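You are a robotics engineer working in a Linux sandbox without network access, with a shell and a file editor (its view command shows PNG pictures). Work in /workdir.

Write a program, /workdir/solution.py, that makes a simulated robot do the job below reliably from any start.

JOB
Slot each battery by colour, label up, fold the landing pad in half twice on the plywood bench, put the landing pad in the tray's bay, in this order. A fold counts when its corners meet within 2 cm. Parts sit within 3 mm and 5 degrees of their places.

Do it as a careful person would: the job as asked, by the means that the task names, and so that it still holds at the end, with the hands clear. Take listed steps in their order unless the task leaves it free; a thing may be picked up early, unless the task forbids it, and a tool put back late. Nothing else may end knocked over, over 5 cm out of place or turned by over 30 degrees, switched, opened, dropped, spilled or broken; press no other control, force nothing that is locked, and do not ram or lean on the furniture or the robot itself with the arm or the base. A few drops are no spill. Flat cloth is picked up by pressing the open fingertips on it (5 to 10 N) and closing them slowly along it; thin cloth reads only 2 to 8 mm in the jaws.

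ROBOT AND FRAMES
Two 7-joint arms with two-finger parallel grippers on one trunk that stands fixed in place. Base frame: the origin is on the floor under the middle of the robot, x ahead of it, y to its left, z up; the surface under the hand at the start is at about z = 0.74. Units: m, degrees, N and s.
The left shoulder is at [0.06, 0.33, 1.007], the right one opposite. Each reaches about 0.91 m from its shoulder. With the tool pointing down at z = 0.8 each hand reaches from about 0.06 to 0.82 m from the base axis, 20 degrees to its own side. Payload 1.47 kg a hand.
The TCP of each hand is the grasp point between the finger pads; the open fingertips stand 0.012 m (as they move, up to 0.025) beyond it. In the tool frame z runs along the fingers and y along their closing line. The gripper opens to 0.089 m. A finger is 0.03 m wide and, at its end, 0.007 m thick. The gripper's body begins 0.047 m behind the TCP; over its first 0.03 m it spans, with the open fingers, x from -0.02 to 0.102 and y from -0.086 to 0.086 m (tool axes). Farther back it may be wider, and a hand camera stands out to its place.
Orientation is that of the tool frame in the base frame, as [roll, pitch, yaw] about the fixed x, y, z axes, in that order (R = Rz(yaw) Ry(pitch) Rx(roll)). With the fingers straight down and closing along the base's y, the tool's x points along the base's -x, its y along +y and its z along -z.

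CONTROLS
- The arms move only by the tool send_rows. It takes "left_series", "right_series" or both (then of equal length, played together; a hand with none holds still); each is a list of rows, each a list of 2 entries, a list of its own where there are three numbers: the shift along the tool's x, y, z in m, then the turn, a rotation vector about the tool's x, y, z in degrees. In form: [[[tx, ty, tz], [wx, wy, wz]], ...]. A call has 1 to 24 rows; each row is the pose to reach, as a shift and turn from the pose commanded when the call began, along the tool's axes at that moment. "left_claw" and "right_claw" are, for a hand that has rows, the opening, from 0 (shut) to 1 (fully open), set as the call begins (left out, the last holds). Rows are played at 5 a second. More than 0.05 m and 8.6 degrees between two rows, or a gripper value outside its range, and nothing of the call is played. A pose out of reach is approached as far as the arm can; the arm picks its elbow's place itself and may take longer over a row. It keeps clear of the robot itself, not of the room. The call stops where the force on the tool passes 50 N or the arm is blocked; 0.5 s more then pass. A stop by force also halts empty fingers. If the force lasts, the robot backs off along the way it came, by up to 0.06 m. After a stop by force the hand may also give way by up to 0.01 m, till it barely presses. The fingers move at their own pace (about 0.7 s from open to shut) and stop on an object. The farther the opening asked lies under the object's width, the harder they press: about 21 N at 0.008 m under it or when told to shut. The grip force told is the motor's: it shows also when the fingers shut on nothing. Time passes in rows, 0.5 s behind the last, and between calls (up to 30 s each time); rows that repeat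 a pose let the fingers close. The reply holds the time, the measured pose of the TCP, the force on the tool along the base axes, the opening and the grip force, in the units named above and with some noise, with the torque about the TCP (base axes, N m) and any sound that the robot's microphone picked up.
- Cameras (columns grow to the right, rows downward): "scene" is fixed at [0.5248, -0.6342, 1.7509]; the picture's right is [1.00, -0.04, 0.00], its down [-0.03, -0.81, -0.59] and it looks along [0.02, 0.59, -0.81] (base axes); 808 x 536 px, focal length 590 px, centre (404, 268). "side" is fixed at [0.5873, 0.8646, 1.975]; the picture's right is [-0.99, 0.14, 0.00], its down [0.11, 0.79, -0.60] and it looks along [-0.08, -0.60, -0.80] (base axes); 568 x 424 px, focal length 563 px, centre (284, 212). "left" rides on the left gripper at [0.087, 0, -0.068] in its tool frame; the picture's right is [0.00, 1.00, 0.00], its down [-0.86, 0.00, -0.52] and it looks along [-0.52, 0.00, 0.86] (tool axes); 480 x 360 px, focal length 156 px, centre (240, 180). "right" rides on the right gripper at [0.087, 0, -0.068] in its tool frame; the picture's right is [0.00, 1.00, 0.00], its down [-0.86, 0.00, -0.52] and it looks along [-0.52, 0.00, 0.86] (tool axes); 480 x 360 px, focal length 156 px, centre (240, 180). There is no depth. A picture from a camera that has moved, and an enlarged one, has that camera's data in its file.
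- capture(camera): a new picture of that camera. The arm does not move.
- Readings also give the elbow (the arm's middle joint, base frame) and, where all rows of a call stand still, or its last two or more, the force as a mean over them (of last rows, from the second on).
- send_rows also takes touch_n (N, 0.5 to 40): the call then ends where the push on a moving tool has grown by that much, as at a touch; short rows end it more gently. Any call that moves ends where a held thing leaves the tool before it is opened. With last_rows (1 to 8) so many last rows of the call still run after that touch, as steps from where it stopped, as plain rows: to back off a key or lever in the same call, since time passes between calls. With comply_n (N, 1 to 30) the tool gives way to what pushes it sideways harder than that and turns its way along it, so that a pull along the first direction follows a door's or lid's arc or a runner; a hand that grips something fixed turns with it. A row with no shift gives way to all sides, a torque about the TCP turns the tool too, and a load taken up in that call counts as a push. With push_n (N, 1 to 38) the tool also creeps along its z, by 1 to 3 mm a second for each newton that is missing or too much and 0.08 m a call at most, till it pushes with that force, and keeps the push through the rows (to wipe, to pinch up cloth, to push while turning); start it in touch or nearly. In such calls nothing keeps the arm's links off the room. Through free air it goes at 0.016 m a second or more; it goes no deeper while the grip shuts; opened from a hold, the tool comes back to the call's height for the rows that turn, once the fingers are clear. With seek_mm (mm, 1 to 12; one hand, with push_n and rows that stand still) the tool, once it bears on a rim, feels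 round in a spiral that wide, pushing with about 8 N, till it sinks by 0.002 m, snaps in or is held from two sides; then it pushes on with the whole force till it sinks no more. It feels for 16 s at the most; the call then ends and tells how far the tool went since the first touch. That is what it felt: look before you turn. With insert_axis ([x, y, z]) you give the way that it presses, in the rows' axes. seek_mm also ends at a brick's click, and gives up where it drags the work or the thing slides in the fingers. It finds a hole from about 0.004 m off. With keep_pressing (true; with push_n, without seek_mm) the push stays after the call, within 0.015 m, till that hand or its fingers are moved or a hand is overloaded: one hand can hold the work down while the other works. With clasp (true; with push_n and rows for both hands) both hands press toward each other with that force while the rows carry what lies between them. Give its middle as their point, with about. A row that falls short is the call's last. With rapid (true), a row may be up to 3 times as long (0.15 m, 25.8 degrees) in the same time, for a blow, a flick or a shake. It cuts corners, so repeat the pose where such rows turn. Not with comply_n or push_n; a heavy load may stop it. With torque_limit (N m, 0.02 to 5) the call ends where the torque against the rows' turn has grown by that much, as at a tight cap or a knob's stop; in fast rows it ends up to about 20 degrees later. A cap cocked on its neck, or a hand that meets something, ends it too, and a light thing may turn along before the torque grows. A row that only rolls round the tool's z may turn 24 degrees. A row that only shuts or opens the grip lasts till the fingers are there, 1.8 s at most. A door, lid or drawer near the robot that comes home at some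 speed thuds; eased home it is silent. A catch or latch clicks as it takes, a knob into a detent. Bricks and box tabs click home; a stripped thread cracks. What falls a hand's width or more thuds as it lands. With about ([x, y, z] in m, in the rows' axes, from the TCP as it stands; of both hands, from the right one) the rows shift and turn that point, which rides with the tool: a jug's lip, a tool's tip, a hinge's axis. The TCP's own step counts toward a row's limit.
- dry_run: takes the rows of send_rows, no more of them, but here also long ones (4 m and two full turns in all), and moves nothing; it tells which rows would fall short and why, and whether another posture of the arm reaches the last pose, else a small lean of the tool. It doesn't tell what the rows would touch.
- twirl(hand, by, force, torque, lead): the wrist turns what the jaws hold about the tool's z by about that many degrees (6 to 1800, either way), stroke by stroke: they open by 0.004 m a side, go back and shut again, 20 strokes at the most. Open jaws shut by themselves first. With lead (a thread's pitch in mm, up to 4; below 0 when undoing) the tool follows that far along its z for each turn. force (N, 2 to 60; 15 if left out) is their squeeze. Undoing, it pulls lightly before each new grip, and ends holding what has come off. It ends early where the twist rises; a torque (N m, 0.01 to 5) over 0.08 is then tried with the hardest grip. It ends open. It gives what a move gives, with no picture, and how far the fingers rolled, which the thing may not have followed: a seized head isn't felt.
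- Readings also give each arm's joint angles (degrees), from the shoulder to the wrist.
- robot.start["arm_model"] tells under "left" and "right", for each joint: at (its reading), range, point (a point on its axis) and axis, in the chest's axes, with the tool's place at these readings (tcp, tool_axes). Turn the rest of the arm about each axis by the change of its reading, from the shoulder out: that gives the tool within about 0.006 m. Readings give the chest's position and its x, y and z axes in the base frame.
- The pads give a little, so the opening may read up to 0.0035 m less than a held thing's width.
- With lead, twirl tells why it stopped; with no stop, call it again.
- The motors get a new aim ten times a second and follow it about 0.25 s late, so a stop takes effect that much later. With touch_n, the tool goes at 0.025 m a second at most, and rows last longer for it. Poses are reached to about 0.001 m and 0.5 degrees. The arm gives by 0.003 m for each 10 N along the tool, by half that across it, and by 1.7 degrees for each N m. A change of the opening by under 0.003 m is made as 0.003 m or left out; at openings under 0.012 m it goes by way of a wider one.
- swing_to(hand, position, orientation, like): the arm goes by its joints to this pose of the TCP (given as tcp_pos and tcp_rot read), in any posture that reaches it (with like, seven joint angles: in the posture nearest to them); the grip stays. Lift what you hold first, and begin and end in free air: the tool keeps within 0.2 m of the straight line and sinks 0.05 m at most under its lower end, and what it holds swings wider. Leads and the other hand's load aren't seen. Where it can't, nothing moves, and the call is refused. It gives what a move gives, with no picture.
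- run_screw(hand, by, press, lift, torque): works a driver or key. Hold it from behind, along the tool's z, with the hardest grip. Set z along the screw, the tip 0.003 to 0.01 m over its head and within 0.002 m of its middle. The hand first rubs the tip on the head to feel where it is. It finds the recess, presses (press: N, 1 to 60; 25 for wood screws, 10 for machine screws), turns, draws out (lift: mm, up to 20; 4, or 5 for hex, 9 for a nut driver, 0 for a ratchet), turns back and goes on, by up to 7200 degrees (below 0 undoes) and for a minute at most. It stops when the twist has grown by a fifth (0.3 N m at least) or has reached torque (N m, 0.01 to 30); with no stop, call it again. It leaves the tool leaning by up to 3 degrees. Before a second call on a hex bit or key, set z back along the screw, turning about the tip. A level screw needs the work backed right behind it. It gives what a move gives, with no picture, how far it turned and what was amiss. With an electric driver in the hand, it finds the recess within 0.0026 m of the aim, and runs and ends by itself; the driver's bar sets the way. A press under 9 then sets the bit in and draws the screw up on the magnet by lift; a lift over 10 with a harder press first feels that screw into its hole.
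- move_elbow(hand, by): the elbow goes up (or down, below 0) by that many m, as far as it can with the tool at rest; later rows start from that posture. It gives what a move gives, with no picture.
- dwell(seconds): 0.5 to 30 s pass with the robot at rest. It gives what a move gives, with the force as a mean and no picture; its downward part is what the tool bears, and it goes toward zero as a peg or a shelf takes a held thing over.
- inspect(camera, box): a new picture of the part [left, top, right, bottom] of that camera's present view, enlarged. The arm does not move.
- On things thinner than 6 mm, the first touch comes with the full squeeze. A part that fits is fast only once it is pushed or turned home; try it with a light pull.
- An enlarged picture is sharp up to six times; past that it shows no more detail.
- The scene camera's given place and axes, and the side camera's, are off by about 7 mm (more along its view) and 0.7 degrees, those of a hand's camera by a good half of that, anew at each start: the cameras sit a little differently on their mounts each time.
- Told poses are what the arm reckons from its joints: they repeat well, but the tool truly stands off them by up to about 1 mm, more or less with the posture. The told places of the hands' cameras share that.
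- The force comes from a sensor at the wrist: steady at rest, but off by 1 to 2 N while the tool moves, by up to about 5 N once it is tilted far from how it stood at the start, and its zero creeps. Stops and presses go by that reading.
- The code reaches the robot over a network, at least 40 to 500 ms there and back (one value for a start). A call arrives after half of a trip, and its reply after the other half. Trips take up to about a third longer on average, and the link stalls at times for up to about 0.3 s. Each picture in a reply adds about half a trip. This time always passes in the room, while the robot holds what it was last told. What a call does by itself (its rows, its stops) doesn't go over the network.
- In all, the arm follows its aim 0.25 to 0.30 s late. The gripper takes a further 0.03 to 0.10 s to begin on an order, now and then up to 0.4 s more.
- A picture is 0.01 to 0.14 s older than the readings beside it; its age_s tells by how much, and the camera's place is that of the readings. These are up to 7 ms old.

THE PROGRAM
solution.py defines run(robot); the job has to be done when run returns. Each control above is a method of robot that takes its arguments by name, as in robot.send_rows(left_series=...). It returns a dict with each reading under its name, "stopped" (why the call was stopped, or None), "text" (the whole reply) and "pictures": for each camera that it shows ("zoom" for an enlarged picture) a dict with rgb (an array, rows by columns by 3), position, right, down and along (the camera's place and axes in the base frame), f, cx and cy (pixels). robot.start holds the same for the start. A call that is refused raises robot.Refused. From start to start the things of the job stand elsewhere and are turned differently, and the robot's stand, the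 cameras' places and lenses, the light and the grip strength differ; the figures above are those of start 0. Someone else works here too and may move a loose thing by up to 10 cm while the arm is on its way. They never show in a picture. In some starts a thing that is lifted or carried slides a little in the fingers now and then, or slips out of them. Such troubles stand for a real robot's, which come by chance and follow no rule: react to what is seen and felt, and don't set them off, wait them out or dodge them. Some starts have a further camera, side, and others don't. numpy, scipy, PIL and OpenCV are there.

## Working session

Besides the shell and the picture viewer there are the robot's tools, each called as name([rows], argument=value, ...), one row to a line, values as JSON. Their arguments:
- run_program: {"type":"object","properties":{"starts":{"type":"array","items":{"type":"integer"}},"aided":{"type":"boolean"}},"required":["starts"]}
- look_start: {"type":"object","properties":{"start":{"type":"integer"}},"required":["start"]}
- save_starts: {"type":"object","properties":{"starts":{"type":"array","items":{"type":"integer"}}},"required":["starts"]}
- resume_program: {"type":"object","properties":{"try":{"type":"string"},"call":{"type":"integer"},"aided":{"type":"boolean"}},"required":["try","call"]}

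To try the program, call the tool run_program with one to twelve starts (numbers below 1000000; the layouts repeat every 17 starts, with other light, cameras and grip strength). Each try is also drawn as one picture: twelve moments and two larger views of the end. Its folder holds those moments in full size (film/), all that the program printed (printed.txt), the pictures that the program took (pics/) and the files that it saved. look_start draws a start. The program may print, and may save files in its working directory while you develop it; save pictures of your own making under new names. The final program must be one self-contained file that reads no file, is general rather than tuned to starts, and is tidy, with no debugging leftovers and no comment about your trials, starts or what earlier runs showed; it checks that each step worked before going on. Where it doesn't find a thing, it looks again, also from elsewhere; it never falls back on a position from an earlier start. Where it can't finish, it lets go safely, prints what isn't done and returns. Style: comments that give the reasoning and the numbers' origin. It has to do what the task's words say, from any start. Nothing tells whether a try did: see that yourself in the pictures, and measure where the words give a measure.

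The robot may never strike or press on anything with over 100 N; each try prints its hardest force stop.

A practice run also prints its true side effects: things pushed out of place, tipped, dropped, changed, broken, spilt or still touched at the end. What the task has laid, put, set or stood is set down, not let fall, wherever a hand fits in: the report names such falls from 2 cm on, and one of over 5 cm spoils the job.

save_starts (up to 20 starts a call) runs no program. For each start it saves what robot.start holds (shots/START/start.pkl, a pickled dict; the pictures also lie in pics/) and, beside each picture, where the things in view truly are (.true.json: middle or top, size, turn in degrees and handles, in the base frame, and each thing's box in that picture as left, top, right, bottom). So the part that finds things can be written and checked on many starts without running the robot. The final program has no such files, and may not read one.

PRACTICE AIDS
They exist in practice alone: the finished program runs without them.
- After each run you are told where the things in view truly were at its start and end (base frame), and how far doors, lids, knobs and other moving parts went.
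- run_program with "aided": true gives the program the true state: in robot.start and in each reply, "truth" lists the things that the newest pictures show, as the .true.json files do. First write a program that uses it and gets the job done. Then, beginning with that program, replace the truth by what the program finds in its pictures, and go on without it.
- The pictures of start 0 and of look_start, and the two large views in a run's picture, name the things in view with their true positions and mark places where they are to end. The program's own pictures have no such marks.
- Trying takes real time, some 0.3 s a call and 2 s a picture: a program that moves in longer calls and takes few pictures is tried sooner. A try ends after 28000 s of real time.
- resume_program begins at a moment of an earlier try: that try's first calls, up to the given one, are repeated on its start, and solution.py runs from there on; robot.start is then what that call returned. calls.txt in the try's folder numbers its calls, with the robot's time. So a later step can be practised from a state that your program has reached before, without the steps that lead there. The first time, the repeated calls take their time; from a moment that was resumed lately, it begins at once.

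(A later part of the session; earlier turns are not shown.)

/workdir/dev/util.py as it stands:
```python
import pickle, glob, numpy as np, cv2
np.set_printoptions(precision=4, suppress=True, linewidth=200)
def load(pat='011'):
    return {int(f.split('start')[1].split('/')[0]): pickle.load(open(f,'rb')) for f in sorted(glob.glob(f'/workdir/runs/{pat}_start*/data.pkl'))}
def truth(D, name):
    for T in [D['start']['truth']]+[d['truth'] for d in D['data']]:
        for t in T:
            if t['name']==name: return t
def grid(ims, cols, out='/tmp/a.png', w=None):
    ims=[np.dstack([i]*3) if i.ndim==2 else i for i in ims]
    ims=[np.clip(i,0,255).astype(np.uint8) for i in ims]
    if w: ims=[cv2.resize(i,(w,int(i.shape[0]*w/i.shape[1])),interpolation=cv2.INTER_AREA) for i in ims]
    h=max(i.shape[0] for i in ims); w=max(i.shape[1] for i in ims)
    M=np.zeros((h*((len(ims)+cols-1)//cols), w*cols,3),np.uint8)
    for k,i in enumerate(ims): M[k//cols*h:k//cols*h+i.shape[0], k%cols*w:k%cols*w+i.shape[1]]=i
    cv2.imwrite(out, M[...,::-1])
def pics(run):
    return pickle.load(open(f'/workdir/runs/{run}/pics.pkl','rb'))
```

```bash
cd /workdir && cat src/a_head.py src/b_vision.py src/c_arms.py
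```

```text
"""Slot the flight packs by colour, fold the landing pad twice, lay it in the tray's bay.

Lengths are in m and angles in degrees, in the base frame. All places come from the two hand
cameras; the constants are sizes of the things and of the robot.
"""
from collections import namedtuple
from itertools import product

import cv2
import numpy as np
from scipy.ndimage import gaussian_filter1d
from scipy.optimize import least_squares
from scipy.spatial.transform import Rotation

# The robot, from its data sheet.
BENCH = 0.74
SHOULDER = {"left": np.array([0.06, 0.33]), "right": np.array([0.06, -0.33])}
SIDE = {"left": 1, "right": -1}
FULL_OPENING = 0.089
CAMERA_ON_TOOL = np.array([0.087, 0.0, -0.068])
TOOL_DOWN = Rotation.from_euler("xyz", [180, 0, 180], degrees=True)
TIP = 0.025      # nearly shut fingertips stand this far beyond the TCP
WRIST = 0.247    # from the TCP back to the wrist's middle
REACH = 0.69     # from a shoulder, tool straight down at the bench, less 2 cm to spare

# The things, as measured in plan views.
PACK = np.array([0.062, 0.034, 0.033])
LABEL_OFFSET = 0.0056                       # from the pack's middle, along it
FOAM = BENCH + 0.030                        # top of the foam, on which the colour strips lie
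POCKET_FLOOR = BENCH + 0.016
BAY_FLOOR = BENCH + 0.004
TRAY_RIM = BENCH + 0.036
SLOT_Y = 0.074 * np.array([1.5, 0.5, -0.5, -1.5])
POCKET_X = 0.031                            # tray frame: origin amid the strips, x to the bay
TRAY_X, TRAY_Y = (-0.016, 0.344), (-0.155, 0.155)


class Unfinished(Exception):
    """A step that could not be made to work."""


# ---------------------------------------------------------------- pictures

def axes_of(pose):
    """Rows x, y, z of a flat thing whose pose is (x, y, z, yaw, pitch)."""
    return Rotation.from_euler("ZY", pose[3:5], degrees=True).as_matrix().T


def point_on(pose, x, y=0.0, z=0.0):
    return pose[:3] + np.array([x, y, z]) @ axes_of(pose)


def wrapped(angle, period=360.0):
    return (angle + period / 2) % period - period / 2


class View:
    """A picture with its camera, corrected by the mount's error (shift, rotation vector)."""

    def __init__(self, picture, mount, gains):
        self.rgb = picture["rgb"].astype(np.float32) * np.float32(gains)
        self.f = picture["f"]
        self.centre = np.array([picture["cx"], picture["cy"]]) - 0.5
        self.told_place = np.array(picture["position"])
        self.told_axes = np.array([picture[name] for name in ("right", "down", "along")])
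        self.remount(mount)

    def remount(self, mount):
        self.mount = mount
        self.place = self.told_place + mount[:3] @ self.told_axes
        self.axes = Rotation.from_rotvec(-mount[3:], degrees=True).as_matrix() @ self.told_axes
        return self

    def project(self, points):
        d = (points - self.place) @ self.axes.T
        return self.centre + self.f * d[..., :2] / np.maximum(d[..., 2:], 1e-3)

    def on_plane(self, pixels, origin, normal):
        rays = (pixels - self.centre) / self.f @ self.axes[:2] + self.axes[2]
        return self.place + rays * ((origin - self.place) @ normal / (rays @ normal))[..., None]

    def sample(self, points):
        """Colours at a 2-D array of points; NaN outside the picture."""
        uv = self.project(points).astype(np.float32)
        return cv2.remap(self.rgb, uv[..., 0], uv[..., 1], cv2.INTER_LINEAR,
                         borderValue=(np.nan,) * 3)

    def plan(self, pose, xs, ys, cell):
        """The colours and the points of a grid laid in the plane of a pose."""
        x, y = (np.arange(lo + cell / 2, hi, cell) for lo, hi in (xs, ys))
        axes = axes_of(pose)
        points = pose[:3] + x[:, None, None] * axes[0] + y[None, :, None] * axes[1]
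        return self.sample(points), points

    def colour(self, pose, xs, ys):
        rgb = self.plan(pose, xs, ys, 0.001)[0].reshape(-1, 3)
        rgb = rgb[np.isfinite(rgb[:, 0])]
        return np.median(rgb, axis=0) if len(rgb) else np.ones(3)


def chroma(rgb):
    """Colour apart from brightness: (0, 0) for grey."""
    r, g, b = np.moveaxis(np.log(np.maximum(rgb, 4.0)), -1, 0)
    return np.stack([r - g, b - g], axis=-1)


def paint(rgb):
    """High on white, pink, green and blue, even in shadow; low on black and on yellow print."""
    r, g, b = np.moveaxis(rgb, -1, 0)
    return b + 2 * np.abs(r - 1.2 * g + 0.2 * b) + np.maximum(b - g, 0)


def wood_gains(view):
    """Channel gains that give the bench, the commonest bright thing in view, plywood's colour."""
    rgb = view.plan(np.array([0, 0, BENCH, 0, 0]), (0.3, 0.95), (-0.7, 0.5), 0.005)[0]
    rgb = rgb[np.isfinite(rgb[..., 0])]
    rgb = rgb[rgb[:, 1] > 0.75 * np.percentile(rgb[:, 1], 75)]
    return np.array([190.0, 155.0, 110.0]) / np.median(rgb, axis=0)


def slopes(image, faint):
    """Gradients scaled to unit length, so that glare and shadow don't matter, unless faint."""
    image = cv2.GaussianBlur(image, (0, 0), 0.6)
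    g = np.nan_to_num(np.dstack(np.gradient(image)))
    return (g / np.sqrt((g ** 2).sum(axis=2, keepdims=True) + faint ** 2)).astype(np.float32)


class Mark:
    """A flat pattern of known size: rectangles on a plain ground, each (x0, x1, y0, y1, shade).

    All of them make the template by which it is found; the sides of the first few, which are
    sharp, then give its pose to a fraction of a millimetre.
    """

    def __init__(self, ground, rectangles, sharp):
        self.ground, self.rectangles = ground, rectangles
        self.darker = ground[4] > rectangles[0][4]
        points, normals = [], []
        for x0, x1, y0, y1, _ in rectangles[:sharp]:
            for t in np.linspace(0.15, 0.85, 4):
                x, y = x0 + t * (x1 - x0), y0 + t * (y1 - y0)
                points += [(x0, y, 0), (x1, y, 0), (x, y0, 0), (x, y1, 0)]
                normals += [(-1, 0, 0), (1, 0, 0), (0, -1, 0), (0, 1, 0)]
        self.points, self.normals = np.array(points), np.array(normals, float)

    def template(self, cell):
        x0, x1, y0, y1, shade = self.ground
        x, y = (np.arange(lo + cell / 2, hi, cell) for lo, hi in ((x0, x1), (y0, y1)))
        image = np.full((len(x), len(y)), shade, np.float32)
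        for a, b, c, d, tone in self.rectangles:
            cover = np.outer(*(np.clip(np.minimum(t - lo, hi - t) / cell + 0.5, 0, 1)
                               for t, lo, hi in ((x, a, b), (y, c, d))))
            image += cover * (tone - image)
        g = np.dstack(np.gradient(image))
        return (g / np.linalg.norm(g, axis=2).sum()).astype(np.float32)

    def search(self, view, middle, radius, heights, yaws, cell=0.001, least=0.58):
        """Level poses, best first, at which the picture's slopes agree with the template's."""
        template, (x0, x1, y0, y1, _) = self.template(cell), self.ground
        found = []
        for z, yaw in product(heights, yaws):
            pose = np.r_[middle[:2], z, yaw, 0.0]
            rgb, points = view.plan(pose, (x0 - radius, x1 + radius),
                                    (y0 - radius, y1 + radius), cell)
            # The strongest channel is high for every paint, blue too, and low for black.
            score = cv2.matchTemplate(slopes(rgb.max(axis=2), 4.0), template, cv2.TM_CCORR)
            peaks = (score > least) & (score == cv2.dilate(score, np.ones((9, 9))))
            corner = np.array([x0 + cell / 2, y0 + cell / 2, 0]) @ axes_of(pose)
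            found += [(score[i, j], np.r_[points[i, j] - corner, yaw, 0.0])
                      for i, j in np.argwhere(peaks)]
        return [pose for _, pose in sorted(found, key=lambda hit: -hit[0])]

    def edges(self, view, pose, reach, cone=90):
        """Pixels of the steepest step within reach of each edge point, and which are real.

        Only points within cone degrees of straight below the camera count.
        """
        axes = axes_of(pose)
        points, normals = pose[:3] + self.points @ axes, self.normals @ axes
        across = np.linspace(-1.3, 1.3, 53) * reach
        lines = points[:, None] + across[None, :, None] * normals[:, None]
        along = np.cross(normals, axes[2])[:, None]
        profile = paint(np.mean([view.sample(lines + t * along)
                                 for t in np.linspace(-0.002, 0.002, 7)], axis=0))
        rays = view.place - points
        steep = rays[:, 2] > np.cos(np.radians(cone)) * np.linalg.norm(rays, axis=1)
        inside = np.isfinite(profile).all(axis=1) & steep
        profile = np.nan_to_num(profile) * (1 if self.darker else -1)
        slope = gaussian_filter1d(profile, 2.0, axis=1, order=1)
        row, best = np.arange(len(points)), slope[:, 6:-6].argmax(axis=1) + 6
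        a, b, c = (slope[row, best + k] for k in (-1, 0, 1))
        between = np.clip(0.5 * (a - c) / np.minimum(a - 2 * b + c, -1e-6), -1, 1)
        shift = across[best] + between * (across[1] - across[0])
        step = profile[row, best + 6] - profile[row, best - 6]
        return view.project(points + shift[:, None] * normals), inside & (step > 8)

    def solve(self, sightings, pose, free):
        """Least squares over the free ones of the pose's 5 and the mount's 6 numbers.

        Returns the pose, the mount, and how many edge points fit to 0.5 mm.
        """
        unit = np.r_[[0.004] * 3, 4.0, 4.0, [0.004] * 3, [0.4] * 3]
        first = np.r_[pose, sightings[0][0].mount]

        def state(step):
            x = first.copy()
            x[free] += step * unit[free]
            return x

        def misfit(step):
            x = state(step)
            axes, errors = axes_of(x), []
            for view, pixels, real in sightings:
                seen = (view.remount(x[5:]).on_plane(pixels, x[:3], axes[2]) - x[:3]) @ axes.T
                errors.append(((seen - self.points) * self.normals).sum(axis=1)[real])
            # The mount's error is about one unit in each number, which serves as its prior.
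            return np.r_[np.concatenate(errors) / 0.00025, x[5:] / unit[5:], 0.1 * step]

        step = np.zeros(len(free))
        for loss in ("soft_l1", "cauchy"):
            step = least_squares(misfit, step, loss=loss).x
        x = state(step)
        return x[:5], x[5:], int((np.abs(misfit(step)[:-6 - len(free)]) < 2).sum())

    def fit(self, view, pose, free=(0, 1, 3), reaches=(0.0025, 0.002, 0.0015), cone=90):
        """The refined pose, the number of edge points that bear it out, and those points."""
        for reach in reaches:
            sighting = (view, *self.edges(view, pose, reach, cone))
            pose, _, support = self.solve([sighting], pose, list(free))
        return pose, support, sighting


# Four bright strips on black foam; a black label with a line of yellow print on a bright pack.
STRIPS = Mark((-0.013, 0.06, -0.148, 0.148, 0.0),
              [(-0.0081, 0.0081, y - 0.0291, y + 0.0291, 1.0) for y in SLOT_Y], sharp=4)
YELLOW_PRINT = (-0.0166, 0.0166, -0.009, -0.0023)
LABEL = Mark((-0.035, 0.024, -0.0165, 0.0165, 1.0),
             [(-0.01923, 0.01923, -0.01382, 0.01382, 0.0), YELLOW_PRINT + (0.8,),
              (-0.0166, 0.0035, 0.004, 0.008, 0.4)], sharp=1)

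Pack = namedtuple("Pack", "label slot")


def middle_of(label):
    """The middle of a pack's top, from its label's pose."""
    return point_on(label, -LABEL_OFFSET)


def slot_for(rgb, strip_chromas):
    """The strip that has this colour. Glare pales a colour but keeps its hue."""
    c = chroma(rgb)
    errors = [np.linalg.norm(c - s * np.clip(c @ s / (s @ s + 1e-9), 0.3, 1.6))
              for s in strip_chromas]
    return int(np.argmin(errors))


def packs_in(view, middle, radius, strip_chromas, floors=(BENCH,)):
    """The packs that lie label up on one of the floors, within radius of a point."""
    packs = []
    for label in LABEL.search(view, middle, radius, np.add(floors, PACK[2]), range(0, 360, 8)):
        if any(np.linalg.norm(label[:2] - pack.label[:2]) < 0.03 for pack in packs):
            continue
        ink, black = (view.plan(label, YELLOW_PRINT[:2], ys, 0.001)[0].mean(axis=(0, 1))
                      for ys in (YELLOW_PRINT[2:], (0.0, 0.012)))
        body = view.colour(label, (-0.032, -0.022), (-0.012, 0.012))
        ink_yellow, black_yellow = (rgb[:2].min() - rgb[2] for rgb in (ink, black))
        if ink_yellow > black_yellow + 20 and black_yellow < 15 and black.max() < 0.8 * body.max():
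            packs.append(Pack(label, slot_for(body, strip_chromas)))
    return packs


# ---------------------------------------------------------------- arms

def hand_pose(xy, z, yaw, tilt=(0.0, 0.0)):
    """A hand's pose: TCP, yaw from tool-down, and a tilt (rotation vector about base x, y).

    Yaw is not wrapped. It runs from 0 to 330 for the left wrist and from 0 to -330 for the
    right one, so that a straight line between two poses never meets the wrist's stop.
    """
    return np.r_[xy[:2], z, yaw, tilt]


def attitude(pose):
    return (Rotation.from_rotvec([pose[4], pose[5], 0], degrees=True)
            * Rotation.from_euler("z", pose[3], degrees=True) * TOOL_DOWN)


def pose_from(position, rotation, near_yaw):
    z = rotation.apply([0, 0, 1])
    tilt = np.array([z[1], -z[0], 0]) * np.arccos(np.clip(-z[2], -1, 1)) / (np.hypot(*z[:2]) + 1e-9)
    yaw = (Rotation.from_rotvec(-tilt) * rotation * TOOL_DOWN.inv()).as_rotvec(degrees=True)[2]
    return np.r_[position, near_yaw + wrapped(yaw - near_yaw), np.degrees(tilt[:2])]


def at_height(pose, z):
    return np.r_[pose[:2], z, pose[3:]]


def camera_at(place, yaw):
    """The upright hand pose that puts the hand's camera at a place."""
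    tcp = place - attitude(hand_pose((0, 0), 0, yaw)).apply(CAMERA_ON_TOOL)
    return hand_pose(tcp, tcp[2], yaw)


def leaning(degrees, heading):
    """The tilt that points the fingers toward a heading and takes the wrist the other way."""
    return degrees * np.array([np.sin(np.radians(heading)), -np.cos(np.radians(heading))])


def overreach(hand, pose):
    """By how much the wrist would be too far from the shoulder; below 0 where it isn't."""
    wrist = pose[:3] - attitude(pose).apply([0, 0, WRIST])
    return np.linalg.norm(wrist - np.r_[SHOULDER[hand], 1.007]) - REACH


def within_reach(hand, pose):
    """The pose, drawn toward the shoulder as far as need be."""
    pose = pose.copy()
    while overreach(hand, pose) > 0:
        pose[:2] += 0.01 * (SHOULDER[hand] - pose[:2])
    return pose


class Arms:
    """The robot's controls in terms of poses in the base frame, and its cameras as views."""

    def __init__(self, robot):
        self.robot, self.reply = robot, robot.start
        self.mounts = {camera: np.zeros(6) for camera in ("left", "right", "scene")}
        self.gains = {}
        self.aims = {hand: self.pose(hand) for hand in SIDE}

    def pose(self, hand):
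        joints = self.reply[hand + "_joint angles"]
        rotation = Rotation.from_euler("xyz", self.reply[hand + "_tcp_rot"], degrees=True)
        # With the elbow up, joints 1, 3 and 7 are about upright and add up to the yaw.
        rough_yaw = SIDE[hand] * (180 + joints[6] - joints[0] - joints[2])
        return pose_from(np.array(self.reply[hand + "_tcp_pos"]), rotation, rough_yaw)

    def width(self, hand):
        return self.reply[hand + "_grip_width"]

    def swing(self, hand, pose):
        """Go through free air into the elbow-up posture, in which the joints have most room."""
        x, y = pose[:2] - SHOULDER[hand]
        inward = -SIDE[hand] * np.degrees(np.arctan2(y, x))
        like = [inward, 0, 0, 110, 0, 70, SIDE[hand] * pose[3] - 180 + inward]
        self.reply = self.robot.swing_to(
            hand=hand, position=pose[:3].tolist(), like=[float(q) for q in like],
            orientation=attitude(pose).as_euler("xyz", degrees=True).tolist())
        self.aims[hand] = self.pose(hand)

    def play(self, poses, openings=None, **options):
        """One call: a row for each pose of each hand. Returns why it stopped early, or None."""
        for hand, series in poses.items():
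            now = self.aims[hand]
            back = attitude(now).inv()
            options[hand + "_series"] = [
                [back.apply(pose[:3] - now[:3]).tolist(),
                 (back * attitude(pose)).as_rotvec(degrees=True).tolist()] for pose in series]
        for hand, opening in (openings or {}).items():
            options[hand + "_claw"] = float(np.clip(opening / FULL_OPENING, 0, 1))
        self.reply = self.robot.send_rows(**options)
        stopped = self.reply["stopped"]
        for hand, series in poses.items():
            # Rows count from the commanded pose, round which the measured one jitters by a
            # millimetre. So keep the last row as the aim, unless the hand didn't get there.
            error = self.pose(hand) - series[-1]
            astray = np.linalg.norm(error[:3]) > 0.006 or np.linalg.norm(error[3:]) > 3
            self.aims[hand] = series[-1] + error * (1.0 if stopped or astray else 0.15)
        return stopped

    def go(self, paths, step=0.04, openings=None, **options):
        """Follow each hand's waypoints, in step with one another, by step (m) a row at most."""
        stops = np.array([[self.aims[hand], *path] for hand, path in paths.items()])
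        rows = []
        for k in range(stops.shape[1] - 1):
            leg = stops[:, k + 1] - stops[:, k]
            count = 1 + int(max(np.linalg.norm(leg[:, :3], axis=1).max() / step,
                                np.linalg.norm(leg[:, 3:], axis=1).max() / 7.0))
            rows += [stops[:, k] + leg * (i + 1) / count for i in range(count)]
        for first in range(0, len(rows), 24):
            series = np.array(rows[first:first + 24]).swapaxes(0, 1)
            stopped = self.play(dict(zip(paths, series)), openings, **options)
            if stopped:
                return stopped
        return None

    def move(self, hand, *path, opening=None, **options):
        openings = None if opening is None else {hand: opening}
        return self.go({hand: path}, openings=openings, **options)

    def set_opening(self, hand, opening):
        self.play({hand: [self.aims[hand]]}, {hand: opening})

    def travel(self, hand, pose, height, **options):
        """Up to a clear height, across, and down to the pose."""
        now = self.aims[hand]
        path = [at_height(now, height)] if now[2] < height - 0.005 else []
        if pose[2] < height - 0.005:
            path.append(at_height(pose, height))
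        return self.move(hand, *path, pose, **options)

    def park(self, hand):
        """To the near side of the bench, clear of the other hand and of the work."""
        self.travel(hand, hand_pose((0.36, 0.45 * SIDE[hand]), 1.0, 90 * SIDE[hand]), 0.88)

    def look(self, camera, around=None, radius=0.0):
        """A new view: the whole picture, or enlarged on a level square around a point."""
        picture = self.robot.capture(camera=camera)["pictures"][camera]
        if camera not in self.gains:
            self.gains[camera] = wood_gains(View(picture, self.mounts[camera], np.ones(3)))
        view = View(picture, self.mounts[camera], self.gains[camera])
        if around is None:
            return view
        square = np.array([[-1, -1, 0], [-1, 1, 0], [1, -1, 0], [1, 1, 0]]) * np.r_[radius * np.ones(2), 0]
        pixels, size = view.project(around[:3] + square), np.array(view.rgb.shape[1::-1])
        half = size / 2 * np.clip((np.ptp(pixels, axis=0) / size).max(), 1 / 6, 1)
        middle = np.clip((pixels.min(axis=0) + pixels.max(axis=0)) / 2, half, size - half)
        box = [int(v) for v in np.r_[middle - half, middle + half]]
        picture = self.robot.inspect(camera=camera, box=box)["pictures"]["zoom"]
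        return View(picture, self.mounts[camera], self.gains[camera])


def calibrate(arms, hand, mark, pose, stations, span):
    """Find the error of a hand camera's mount, by seeing one mark from several sides.

    As told, the camera is several millimetres off, and a pocket leaves only one to spare.
    Returns the mark's pose, or None if the views don't agree: the mark may have been moved.
    """
    views, sightings = [], []
    for station in stations:
        arms.move(hand, within_reach(hand, station))
        views.append(arms.look(hand, pose, span))
        hits = mark.search(views[-1], pose, 0.025, pose[2] + np.linspace(-0.014, 0.014, 5),
                           pose[3] + np.array([-4, 0, 4]), least=0.5)
        if not hits:
            return None
        sightings.append(mark.fit(views[-1], hits[0], (0, 1, 2, 3), (0.003, 0.002, 0.0015))[2])
    free = [0, 1, 3, 5, 6, 7, 8, 9, 10]
    pose, mount, _ = mark.solve(sightings, pose, free)
    sightings = [(view.remount(mount), *mark.edges(view, pose, 0.002)) for view in views]
    pose, mount, support = mark.solve(sightings, pose, free)
    if support < 0.6 * len(views) * len(mark.points):
        return None
    arms.mounts[hand] = mount
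    return pose
```

```bash
cd /workdir && cat src/d_packs.py; cat dev/k.py dev/wrap.py dev/trace.py dev/show.py
```

```text
# ---------------------------------------------------------------- the packs

Tray = namedtuple("Tray", "pose chromas")
Grip = namedtuple("Grip", "hand pose width")

HOVER = BENCH + 0.11    # the fingertips clear a slotted pack by 4 cm; the camera sees 33 deg aslant
GRIP_BELOW_TOP = 0.016  # a slotted pack stands 19 mm out of the foam
CARRY_FLOOR = TRAY_RIM + 0.007   # a carried pack's underside: low, so that a slip does no harm
LANE_X = -0.075         # in the tray's frame: bare bench between the tray and the robot
# Places of the right camera, 0.3 m over the packs, that between them see all the bench aslant.
SURVEY = [(0.42, -0.03), (0.42, 0.17), (0.42, -0.3), (0.6, 0.05), (0.58, 0.22), (0.62, -0.25),
          (0.3, 0.0)]


def find_tray(arms):
    """Find the colour strips, and calibrate the right camera on them."""
    for xy in ((0.56, -0.25), (0.52, -0.45), (0.52, -0.05)):
        arms.swing("right", hand_pose(xy, 1.02, -180))
        hits = STRIPS.search(arms.look("right"), np.array(xy), 0.35, [FOAM], range(-42, 43, 3),
                             cell=0.002)
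        if not hits:
            continue
        stations = [camera_at(point_on(hits[0], *offset), yaw) for offset, yaw in (
            ((0, -0.06, 0.27), -270), ((0.02, 0, 0.19), -180), ((0.03, 0.15, 0.15), -90),
            ((0, 0.06, 0.27), -90))]
        pose = calibrate(arms, "right", STRIPS, hits[0], stations, (0.04, 0.16))
        if pose is not None:
            view = arms.look("right")
            return Tray(pose, [chroma(view.colour(pose, (-0.005, 0.005), (y - 0.02, y + 0.02)))
                               for y in SLOT_Y])
    raise Unfinished("I can't find the tray")


def survey(arms, tray, wanted, near=None):
    """Look from place after place till the wanted packs are seen: {slot: label pose}."""
    spots = SURVEY if near is None else [near[:2] + (-0.08, 0.12), near[:2] + (0.05, 0.15)] + SURVEY
    found = {}
    for x, y in spots:
        station = within_reach("right", camera_at(np.array([x, y, BENCH + 0.33]), -90))
        arms.travel("right", station, HOVER, opening=FULL_OPENING)
        view = arms.look("right")
        for pack in packs_in(view, view.place[:2] + (0.1, -0.08), 0.25, tray.chromas):
            found.setdefault(pack.slot, pack.label)
        if set(wanted) <= set(found):
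            break
    return {slot: found[slot] for slot in wanted if slot in found}


def calibrate_left(arms, labels):
    """Calibrate the left camera on the label that is nearest to it. True if that worked."""
    label = min(labels.values(), key=lambda pose: np.linalg.norm(pose[:2] - SHOULDER["left"]))
    stations = [camera_at(label[:3] + (-0.1, -0.04, 0.2), 90)]
    stations += [hand_pose(label, HOVER, yaw) for yaw in (90, 180, 270)]
    arms.park("right")
    done = calibrate(arms, "left", LABEL, label, stations, 0.05) is not None
    arms.park("left")
    return done


def outside(points, pose, xs, ys):
    """How far the nearest of some points lies outside a rectangle in the frame of a pose."""
    x, y, _ = ((points - pose[:3]) @ axes_of(np.r_[pose[:4], 0]).T).T
    return np.maximum(np.maximum(xs[0] - x, x - xs[1]), np.maximum(ys[0] - y, y - ys[1])).min()


def finger_room(grip, tray, others):
    """The gap between the open fingers (30 by 7 mm) and the tray or the other packs."""
    half = grip.width / 2 + 0.007
    corners = [(x, y, TIP) for x in (-0.015, 0, 0.015) for y in (-half - 0.007, -half, half, half + 0.007)]
    points = grip.pose[:3] + attitude(grip.pose).apply(corners)
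    gaps = [outside(points, np.r_[middle_of(label), label[3:]], (-0.031, 0.031), (-0.017, 0.017))
            for label in others]
    if grip.pose[2] - TIP < FOAM:
        gaps.append(outside(points, tray.pose, TRAY_X, TRAY_Y))
    return min(gaps, default=1.0)


def grips_on(label):
    """All grips on a pack. The first is the one for slotting: right hand, upright, across it.

    The others only serve to bring it nearer: by its ends, with the left hand, or leaning round
    the jaws' closing line, which keeps the pads flat on the pack and adds up to 0.14 m of reach.
    """
    top = middle_of(label)
    for lean, hand, turn in product((0, 20, 35), ("right", "left"), (0, 180, 90, 270)):
        yaw = 90 * SIDE[hand] + wrapped(label[3] - 90, 180) + SIDE[hand] * turn
        yaw = SIDE[hand] * (SIDE[hand] * yaw % 360)
        if abs(yaw) < 300:
            pose = hand_pose(top, 0, yaw, leaning(lean, yaw + 180))
            pose[:3] = top - (0, 0, GRIP_BELOW_TOP) - attitude(pose).apply([0, 0, TIP])
            yield Grip(hand, pose, PACK[0] if turn % 180 else PACK[1])


def choose_grip(label, tray, others):
    """The first grip within reach that has room for the fingers, and its place in that order."""
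    grips = [(rank, grip) for rank, grip in enumerate(grips_on(label))
             if overreach(grip.hand, grip.pose) < 0]
    if not grips:
        raise Unfinished("a pack lies out of reach")
    return max(grips, key=lambda item: (min(finger_room(item[1], tray, others), 0.001), -item[0]))


def look_closely(arms, tray, slot, label):
    """The label's exact pose, seen from the right hand hovering over it; None if it is gone."""
    yaw = -90 + wrapped(label[3] - 90, 180)
    station = hand_pose(middle_of(label), HOVER + label[2] - BENCH - PACK[2], yaw)
    if overreach("right", station) > 0:
        station = within_reach("right", hand_pose(station, station[2] + 0.03, -90))
    arms.travel("right", station, HOVER, opening=0.048)
    view = arms.look("right", label, 0.06)
    for pack in packs_in(view, label, 0.04, tray.chromas, (BENCH, POCKET_FLOOR, FOAM)):
        if pack.slot == slot:
            pose, support, _ = LABEL.fit(view, pack.label, (0, 1, 2, 3, 4))
            if abs(pose[2] - BENCH - PACK[2]) < 0.003:
                pose, support, _ = LABEL.fit(view, np.r_[pose[:2], BENCH + PACK[2], pose[3], 0])
            return pose if support >= 10 else None
    return None


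def take(arms, grip):
    """Lower the open fingers round a pack and shut them. True if they hold its width."""
    hand, above = grip.hand, at_height(grip.pose, grip.pose[2] + 0.03)
    arms.travel(hand, above, max(HOVER, above[2]), opening=grip.width + 0.014)
    if not arms.move(hand, grip.pose, grip.pose, touch_n=4):
        arms.set_opening(hand, 0)
        if abs(arms.width(hand) - grip.width) < 0.004:
            return True
    let_go(arms, hand, grip.width)
    return False


def let_go(arms, hand, width):
    arms.set_opening(hand, width + 0.011)
    arms.move(hand, at_height(arms.aims[hand], max(HOVER, arms.aims[hand][2] + 0.03)))


def set_down(arms, grip):
    """Lower the held pack till the bench takes it, and let go."""
    if arms.width(grip.hand) > 0.02:
        arms.move(grip.hand, at_height(arms.aims[grip.hand], BENCH + 0.035), step=0.005, touch_n=3)
    let_go(arms, grip.hand, grip.width)


def bring_nearer(arms, tray, grip, label):
    """Move a pack that is awkward to take onto the lane. Returns where it should be now."""
    spot = point_on(tray.pose, LANE_X - 0.02, TRAY_Y[1])
    if grip.hand == "left":
        spot[1] = max(spot[1], -0.15)
        arms.park("right")
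    if take(arms, grip):
        high = at_height(grip.pose, grip.pose[2] + POCKET_FLOOR + PACK[2] + 0.008 - (label[2] - PACK[2]))
        there = high + np.r_[spot[:2] - middle_of(label)[:2], np.zeros(4)]
        arms.move(grip.hand, high, np.r_[there[0], high[1:]], there, step=0.03)
        label = label + np.r_[arms.pose(grip.hand)[:2] - grip.pose[:2], np.zeros(3)]
        label[2] = BENCH + PACK[2]
        set_down(arms, grip)
    if grip.hand == "left":
        arms.park("left")
    return label


def seated(tray_pose, slot, floor=POCKET_FLOOR):
    """The label's pose when the pack is on this floor at its pocket, readable from the robot."""
    pocket = point_on(tray_pose, POCKET_X, SLOT_Y[slot] - LABEL_OFFSET)
    return np.r_[pocket[:2], floor + PACK[2], tray_pose[3] - 90, 0]


class Held:
    """A pack in the right hand. The jaws square and centre it; the hover told the rest."""

    def __init__(self, arms, label):
        self.arms, pose = arms, arms.pose("right")
        self.turn = round((label[3] - pose[3]) / 180) * 180
        self.offset = attitude(pose).inv().apply(label[:3] - pose[:3]) * (1, 0, 1)

    def label(self):
        pose = self.arms.pose("right")
        return np.r_[pose[:3] + attitude(pose).apply(self.offset), pose[3] + self.turn, 0]

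    def hand_for(self, label):
        pose = hand_pose(label, label[2], (label[3] - self.turn) % 360 - 360)
        pose[:3] -= attitude(pose).apply(self.offset)
        return pose

    def look(self):
        """A view of the pack and what is below it; None if it has slid or is gone."""
        if self.arms.width("right") < 0.02:
            return None
        expected = self.label()
        view = self.arms.look("right", expected, 0.06)
        seen, support, _ = LABEL.fit(view, expected, (0, 1), (0.003, 0.002, 0.0015))
        along, across, _ = attitude(self.arms.pose("right")).inv().apply(seen[:3] - expected[:3])
        if support < 8 or abs(along) > 0.0015 or abs(across) > 0.002:
            return None
        # Sideways it can't have moved: that is the camera's own error, which the strips share.
        self.offset[1] += across
        return view


def carry_and_insert(arms, tray, slot, held):
    """Carry the held pack along the lane and lower it into its pocket. True if it went in."""
    over = held.hand_for(seated(tray.pose, slot, CARRY_FLOOR))
    lane = hand_pose(point_on(tray.pose, LANE_X, SLOT_Y[slot]), over[2], over[3])
    start = at_height(arms.aims["right"], max(over[2], arms.aims["right"][2] + 0.02))
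    corner = hand_pose((lane[0], start[1]), start[2], lane[3])
    if arms.move("right", start, corner, lane, step=0.03) or held.look() is None:
        return False
    top = held.hand_for(seated(tray.pose, slot, FOAM + 0.005))
    stopped = arms.move("right", over, top, step=0.03)
    for _ in range(3):
        view = None if stopped else held.look()
        if view is None:
            break
        # Strips seen more aslant than 42 degrees are partly behind the fingers.
        pose, support, _ = STRIPS.fit(view, tray.pose, (0, 1), cone=42)
        if support < 5:
            break
        top = held.hand_for(seated(pose, slot, FOAM + 0.005))
        bottom = held.hand_for(seated(pose, slot))
        arms.move("right", top, top)
        arms.move("right", at_height(bottom, bottom[2] - 0.003), step=0.003, touch_n=3)
        if arms.pose("right")[2] < bottom[2] + 0.004:
            let_go(arms, "right", PACK[1])
            return True
        stopped = arms.move("right", top)
    if arms.width("right") > 0.02:
        high = over[2] + 0.015
        arms.move("right", at_height(arms.aims["right"], high), at_height(lane, high), step=0.03)
    return False


def is_slotted(tray, slot, label):
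    """Within 2.5 mm and 4 degrees of its place, a little inside what the job allows."""
    goal = seated(tray.pose, slot)
    return (label is not None and abs(wrapped(label[3] - goal[3], 180)) < 4 and abs(label[4]) < 4
            and np.abs(middle_of(label) - middle_of(goal)).max() < 0.0025)


def refind_tray(arms, tray):
    """The tray as it stands now: it is light, and a touch can shift it."""
    arms.travel("right", camera_at(point_on(tray.pose, -0.02, 0.1, 0.22), -90), HOVER)
    view = arms.look("right", tray.pose, (0.1, 0.2))
    hits = STRIPS.search(view, tray.pose, 0.12, [FOAM], tray.pose[3] + np.arange(-30, 31, 2),
                         cell=0.0015)
    return tray._replace(pose=STRIPS.fit(view, hits[0])[0]) if hits else find_tray(arms)


def slot_one(arms, tray, slot, labels):
    """One try at one pack. Updates labels with where it was last seen; True once it is in."""
    label = look_closely(arms, tray, slot, labels[slot])
    if label is None:
        labels.update(survey(arms, tray, [slot], labels[slot]))
        return False
    labels[slot] = label
    if is_slotted(tray, slot, label):
        return True
    rank, grip = choose_grip(label, tray, [labels[k] for k in labels if k != slot])
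    if rank > 0 or abs(label[4]) > 2:
        labels[slot] = bring_nearer(arms, tray, grip, label)
    elif take(arms, grip):
        held = Held(arms, label)
        if carry_and_insert(arms, tray, slot, held):
            labels[slot] = seated(tray.pose, slot)
            return is_slotted(tray, slot, look_closely(arms, tray, slot, labels[slot]))
        labels[slot] = np.r_[held.label()[:2], BENCH + PACK[2], held.label()[3:]]
        set_down(arms, grip)
    return False


def slot_packs(arms, tray):
    """Slot all four packs, the nearest first so that none is carried over another."""
    slots = range(len(SLOT_Y))
    for _ in range(3):
        labels = survey(arms, tray, slots)
        if labels and calibrate_left(arms, labels):
            break
    else:
        raise Unfinished("I can't make out the packs")
    todo = list(slots)
    for _ in range(30):
        if not todo:
            return tray
        labels.update(survey(arms, tray, [k for k in todo if k not in labels]) if set(todo) - set(labels) else {})
        seen = [k for k in todo if k in labels]
        if not seen:
            break
        slot = min(seen, key=lambda k: labels[k][0])
        if slot_one(arms, tray, slot, labels):
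            todo.remove(slot)
        else:
            tray = refind_tray(arms, tray)
    raise Unfinished(f"{len(todo)} of the packs aren't in their slots")


KNOWN = [([0.646, -0.225], 21, {'left': [-0.0014, 0.0023, -0.003, 0.0515, -0.0955, -0.287], 'right': [0.0025, -0.0006, -0.0004, 0.643, -0.1038, 0.0307], 'scene': [0.0, 0.0, 0.0, 0.0, 0.0, 0.0]}), ([0.621, -0.187], 18, {'left': [-0.0008, 0.0004, -0.0022, 0.1914, -0.1512, 0.41], 'right': [0.0009, 0.0024, 0.01, 0.1438, -0.1806, -0.1316], 'scene': [0.0, 0.0, 0.0, 0.0, 0.0, 0.0]}), ([0.656, -0.137], 27, {'left': [-0.0, -0.0013, 0.0092, 0.3508, -0.1342, 0.0451], 'right': [-0.0016, -0.0024, -0.0041, -0.0153, -0.1267, 0.256], 'scene': [0.0, 0.0, 0.0, 0.0, 0.0, 0.0]}), ([0.628, -0.166], 26, {'left': [0.0043, 0.0033, 0.0032, 0.5757, -0.2583, -0.1058], 'right': [-0.0016, -0.0001, 0.0018, 0.2049, -0.2499, -0.0151], 'scene': [0.0, 0.0, 0.0, 0.0, 0.0, 0.0]}), ([0.632, -0.166], 22, {'left': [0.0019, 0.002, 0.0033, 0.8674, -0.2291, -0.0953], 'right': [0.0007, 0.0043, 0.0063, 0.4351, -0.0892, 0.3081], 'scene': [0.0, 0.0, 0.0, 0.0, 0.0, 0.0]}), ([0.635, -0.203], 23, {'left': [0.0008, 0.0028, 0.0014, -0.0814, -0.1843, -0.118], 'right': [0.0041, 0.0002, -0.0015, 0.2811, -0.324, 0.3959], 'scene': [0.0, 0.0, 0.0, 0.0, 0.0, 0.0]}), ([0.624, -0.235], 33, {'left': [0.0049, 0.0001, -0.0012, 0.0151, -0.1709, -0.3779], 'right': [-0.0027, -0.0012, -0.0051, 0.0977, -0.2125, 0.2446], 'scene': [0.0, 0.0, 0.0, 0.0, 0.0, 0.0]}), ([0.667, -0.139], 31, {'left': [-0.0037, -0.0007, 0.0004, -0.0938, -0.1683, -0.1658], 'right': [-0.0021, -0.0011, 0.0041, -0.1201, -0.2799, 0.156], 'scene': [0.0, 0.0, 0.0, 0.0, 0.0, 0.0]})]

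def resumed(robot):
    arms = Arms(robot); robot.capture(camera='scene')
    g = true('green')['centre'][:2]
    _, start, m = min(KNOWN, key=lambda r: np.linalg.norm(np.subtract(r[0], g)))
    arms.mounts = {k: np.array(v) for k, v in m.items()}
    PROXY.start['truth'] = PROXY.truth
    return arms, start



# ======================= dev wrapper (not part of the final program)
import pickle as _pk, traceback as _tb, builtins as _bi
np.set_printoptions(precision=4, suppress=True, linewidth=220)
_LOG = open('log.txt', 'w')
def log(*a):
    _bi.print(*a, file=_LOG); _LOG.flush()
class _Proxy:
    def __init__(s, robot):
        s._r = robot; s.start = dict(robot.start); s.Refused = robot.Refused; s.n = 0; s.pics = {}; s.truth = robot.start.get('truth')
    def __getattr__(s, name):
        def call(**kw):
            import sys
            f = sys._getframe(1); chain = []
            while f and f.f_code.co_name != 'run' and len(chain) < 8:
                chain.append(f.f_code.co_name); f = f.f_back
            r = getattr(s._r, name)(**kw); s.n += 1
            if 'truth' in r: s.truth = r['truth']
            where = '<'.join(c for c in chain if c not in ('play', 'go', 'move', 'travel', 'w', 'slot_one', 'slot_packs'))
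            if r.get('pictures'):
                for k, p in r['pictures'].items(): s.pics[s.n] = dict(pic=p, cam=kw.get('camera'), truth=r.get('truth'), where=where)
                log(f'#{s.n} {name} {kw} [{where}]')
            elif 'time_s' in r:
                hs = [h for h in ('left', 'right') if h+'_series' in kw or kw.get('hand') == h]
                opt = {k: (round(v, 2) if isinstance(v, float) else v) for k, v in kw.items() if not k.endswith('series') and k not in ('like', 'position', 'orientation', 'hand')}
                log(f"#{s.n} {r['time_s']} {name if name != 'send_rows' else ''} [{where}] {opt}", *[f"{h[0]}: {r[h+'_tcp_pos']} {r[h+'_tcp_rot']} F{r[h+'_ft_force']} w{r[h+'_grip_width']}/{r[h+'_finger_force']}" for h in hs], ('STOP ' + str(r['stopped'])[11:75]) if r['stopped'] else '', r.get('sound', '') or '')
                if 'sound' in r['text']: log('      SOUND', [t for t in r['text'].split(chr(10)) if 'sound' in t])
            return r
        return call
def true(name):
    for t in PROXY.truth or []:
        if t['name'].startswith(name): return t
_run = run
def run(robot):
    global PROXY
    PROXY = _Proxy(robot)
    try:
        (DEV if 'DEV' in globals() else _run)(PROXY)
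    except BaseException:
        log(_tb.format_exc()); _bi.print(_tb.format_exc()[-150:])
    finally:
        _pk.dump(PROXY.pics, open('pics.pkl', 'wb'))
def _short(v):
    if isinstance(v, View): return 'View'
    if isinstance(v, np.ndarray): return str(v) if v.size < 30 else f'arr{v.shape}'
    if isinstance(v, (Arms,)): return ''
    if isinstance(v, dict): return '{'+', '.join(f'{k}: {_short(x)}' for k, x in v.items())+'}'
    if type(v).__name__ == 'Tray': return 'Tray'+_short(v.pose)
    if isinstance(v, (list, tuple)): return '('+', '.join(_short(x) for x in v[:8])+')'
    if isinstance(v, float): return f'{v:.4f}'
    return str(v)[:80]
def _trace(name, owner=None):
    g = globals()
    if owner is None and name not in g: return
    f = getattr(owner, name) if owner else g[name]
    def w(*a, **k):
        r = f(*a, **k); log('  >>', name, _short(r)); return r
    w.__name__ = name
    setattr(owner, name, w) if owner else g.__setitem__(name, w)
for _n in TRACE if 'TRACE' in globals() else ('find_tray survey calibrate look_closely choose_grip take bring_nearer carry_and_insert is_slotted refind_tray'.split()): _trace(_n)
if 'TRACE' not in globals():
    _fit = Mark.fit
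    def _fit2(self, view, pose, *a, **k):
        r = _fit(self, view, pose, *a, **k); log('     fit', 'L' if self is LABEL else 'S', (r[0]-pose)*[1e3,1e3,1e3,1,1], r[1]); return r
    Mark.fit = _fit2
import sys; sys.path.insert(0,'/workdir/dev')
from util import *
# show.py cols run:n,n,n run:n ...
ims=[]
for a in sys.argv[2:]:
    r,ns=a.split(':'); P=pickle.load(open(f'/workdir/runs/{r}/pics.pkl','rb'))
    for n in (sorted(P) if ns=='all' else map(int,ns.split(','))):
        im=P[n]['pic']['rgb'].copy(); im=cv2.resize(im,(480,int(480*im.shape[0]/im.shape[1])),interpolation=cv2.INTER_AREA); cv2.putText(im,f'{r} #{n}',(3,14),0,0.45,(0,255,255)); ims.append(im)
grid(ims,int(sys.argv[1]))
```

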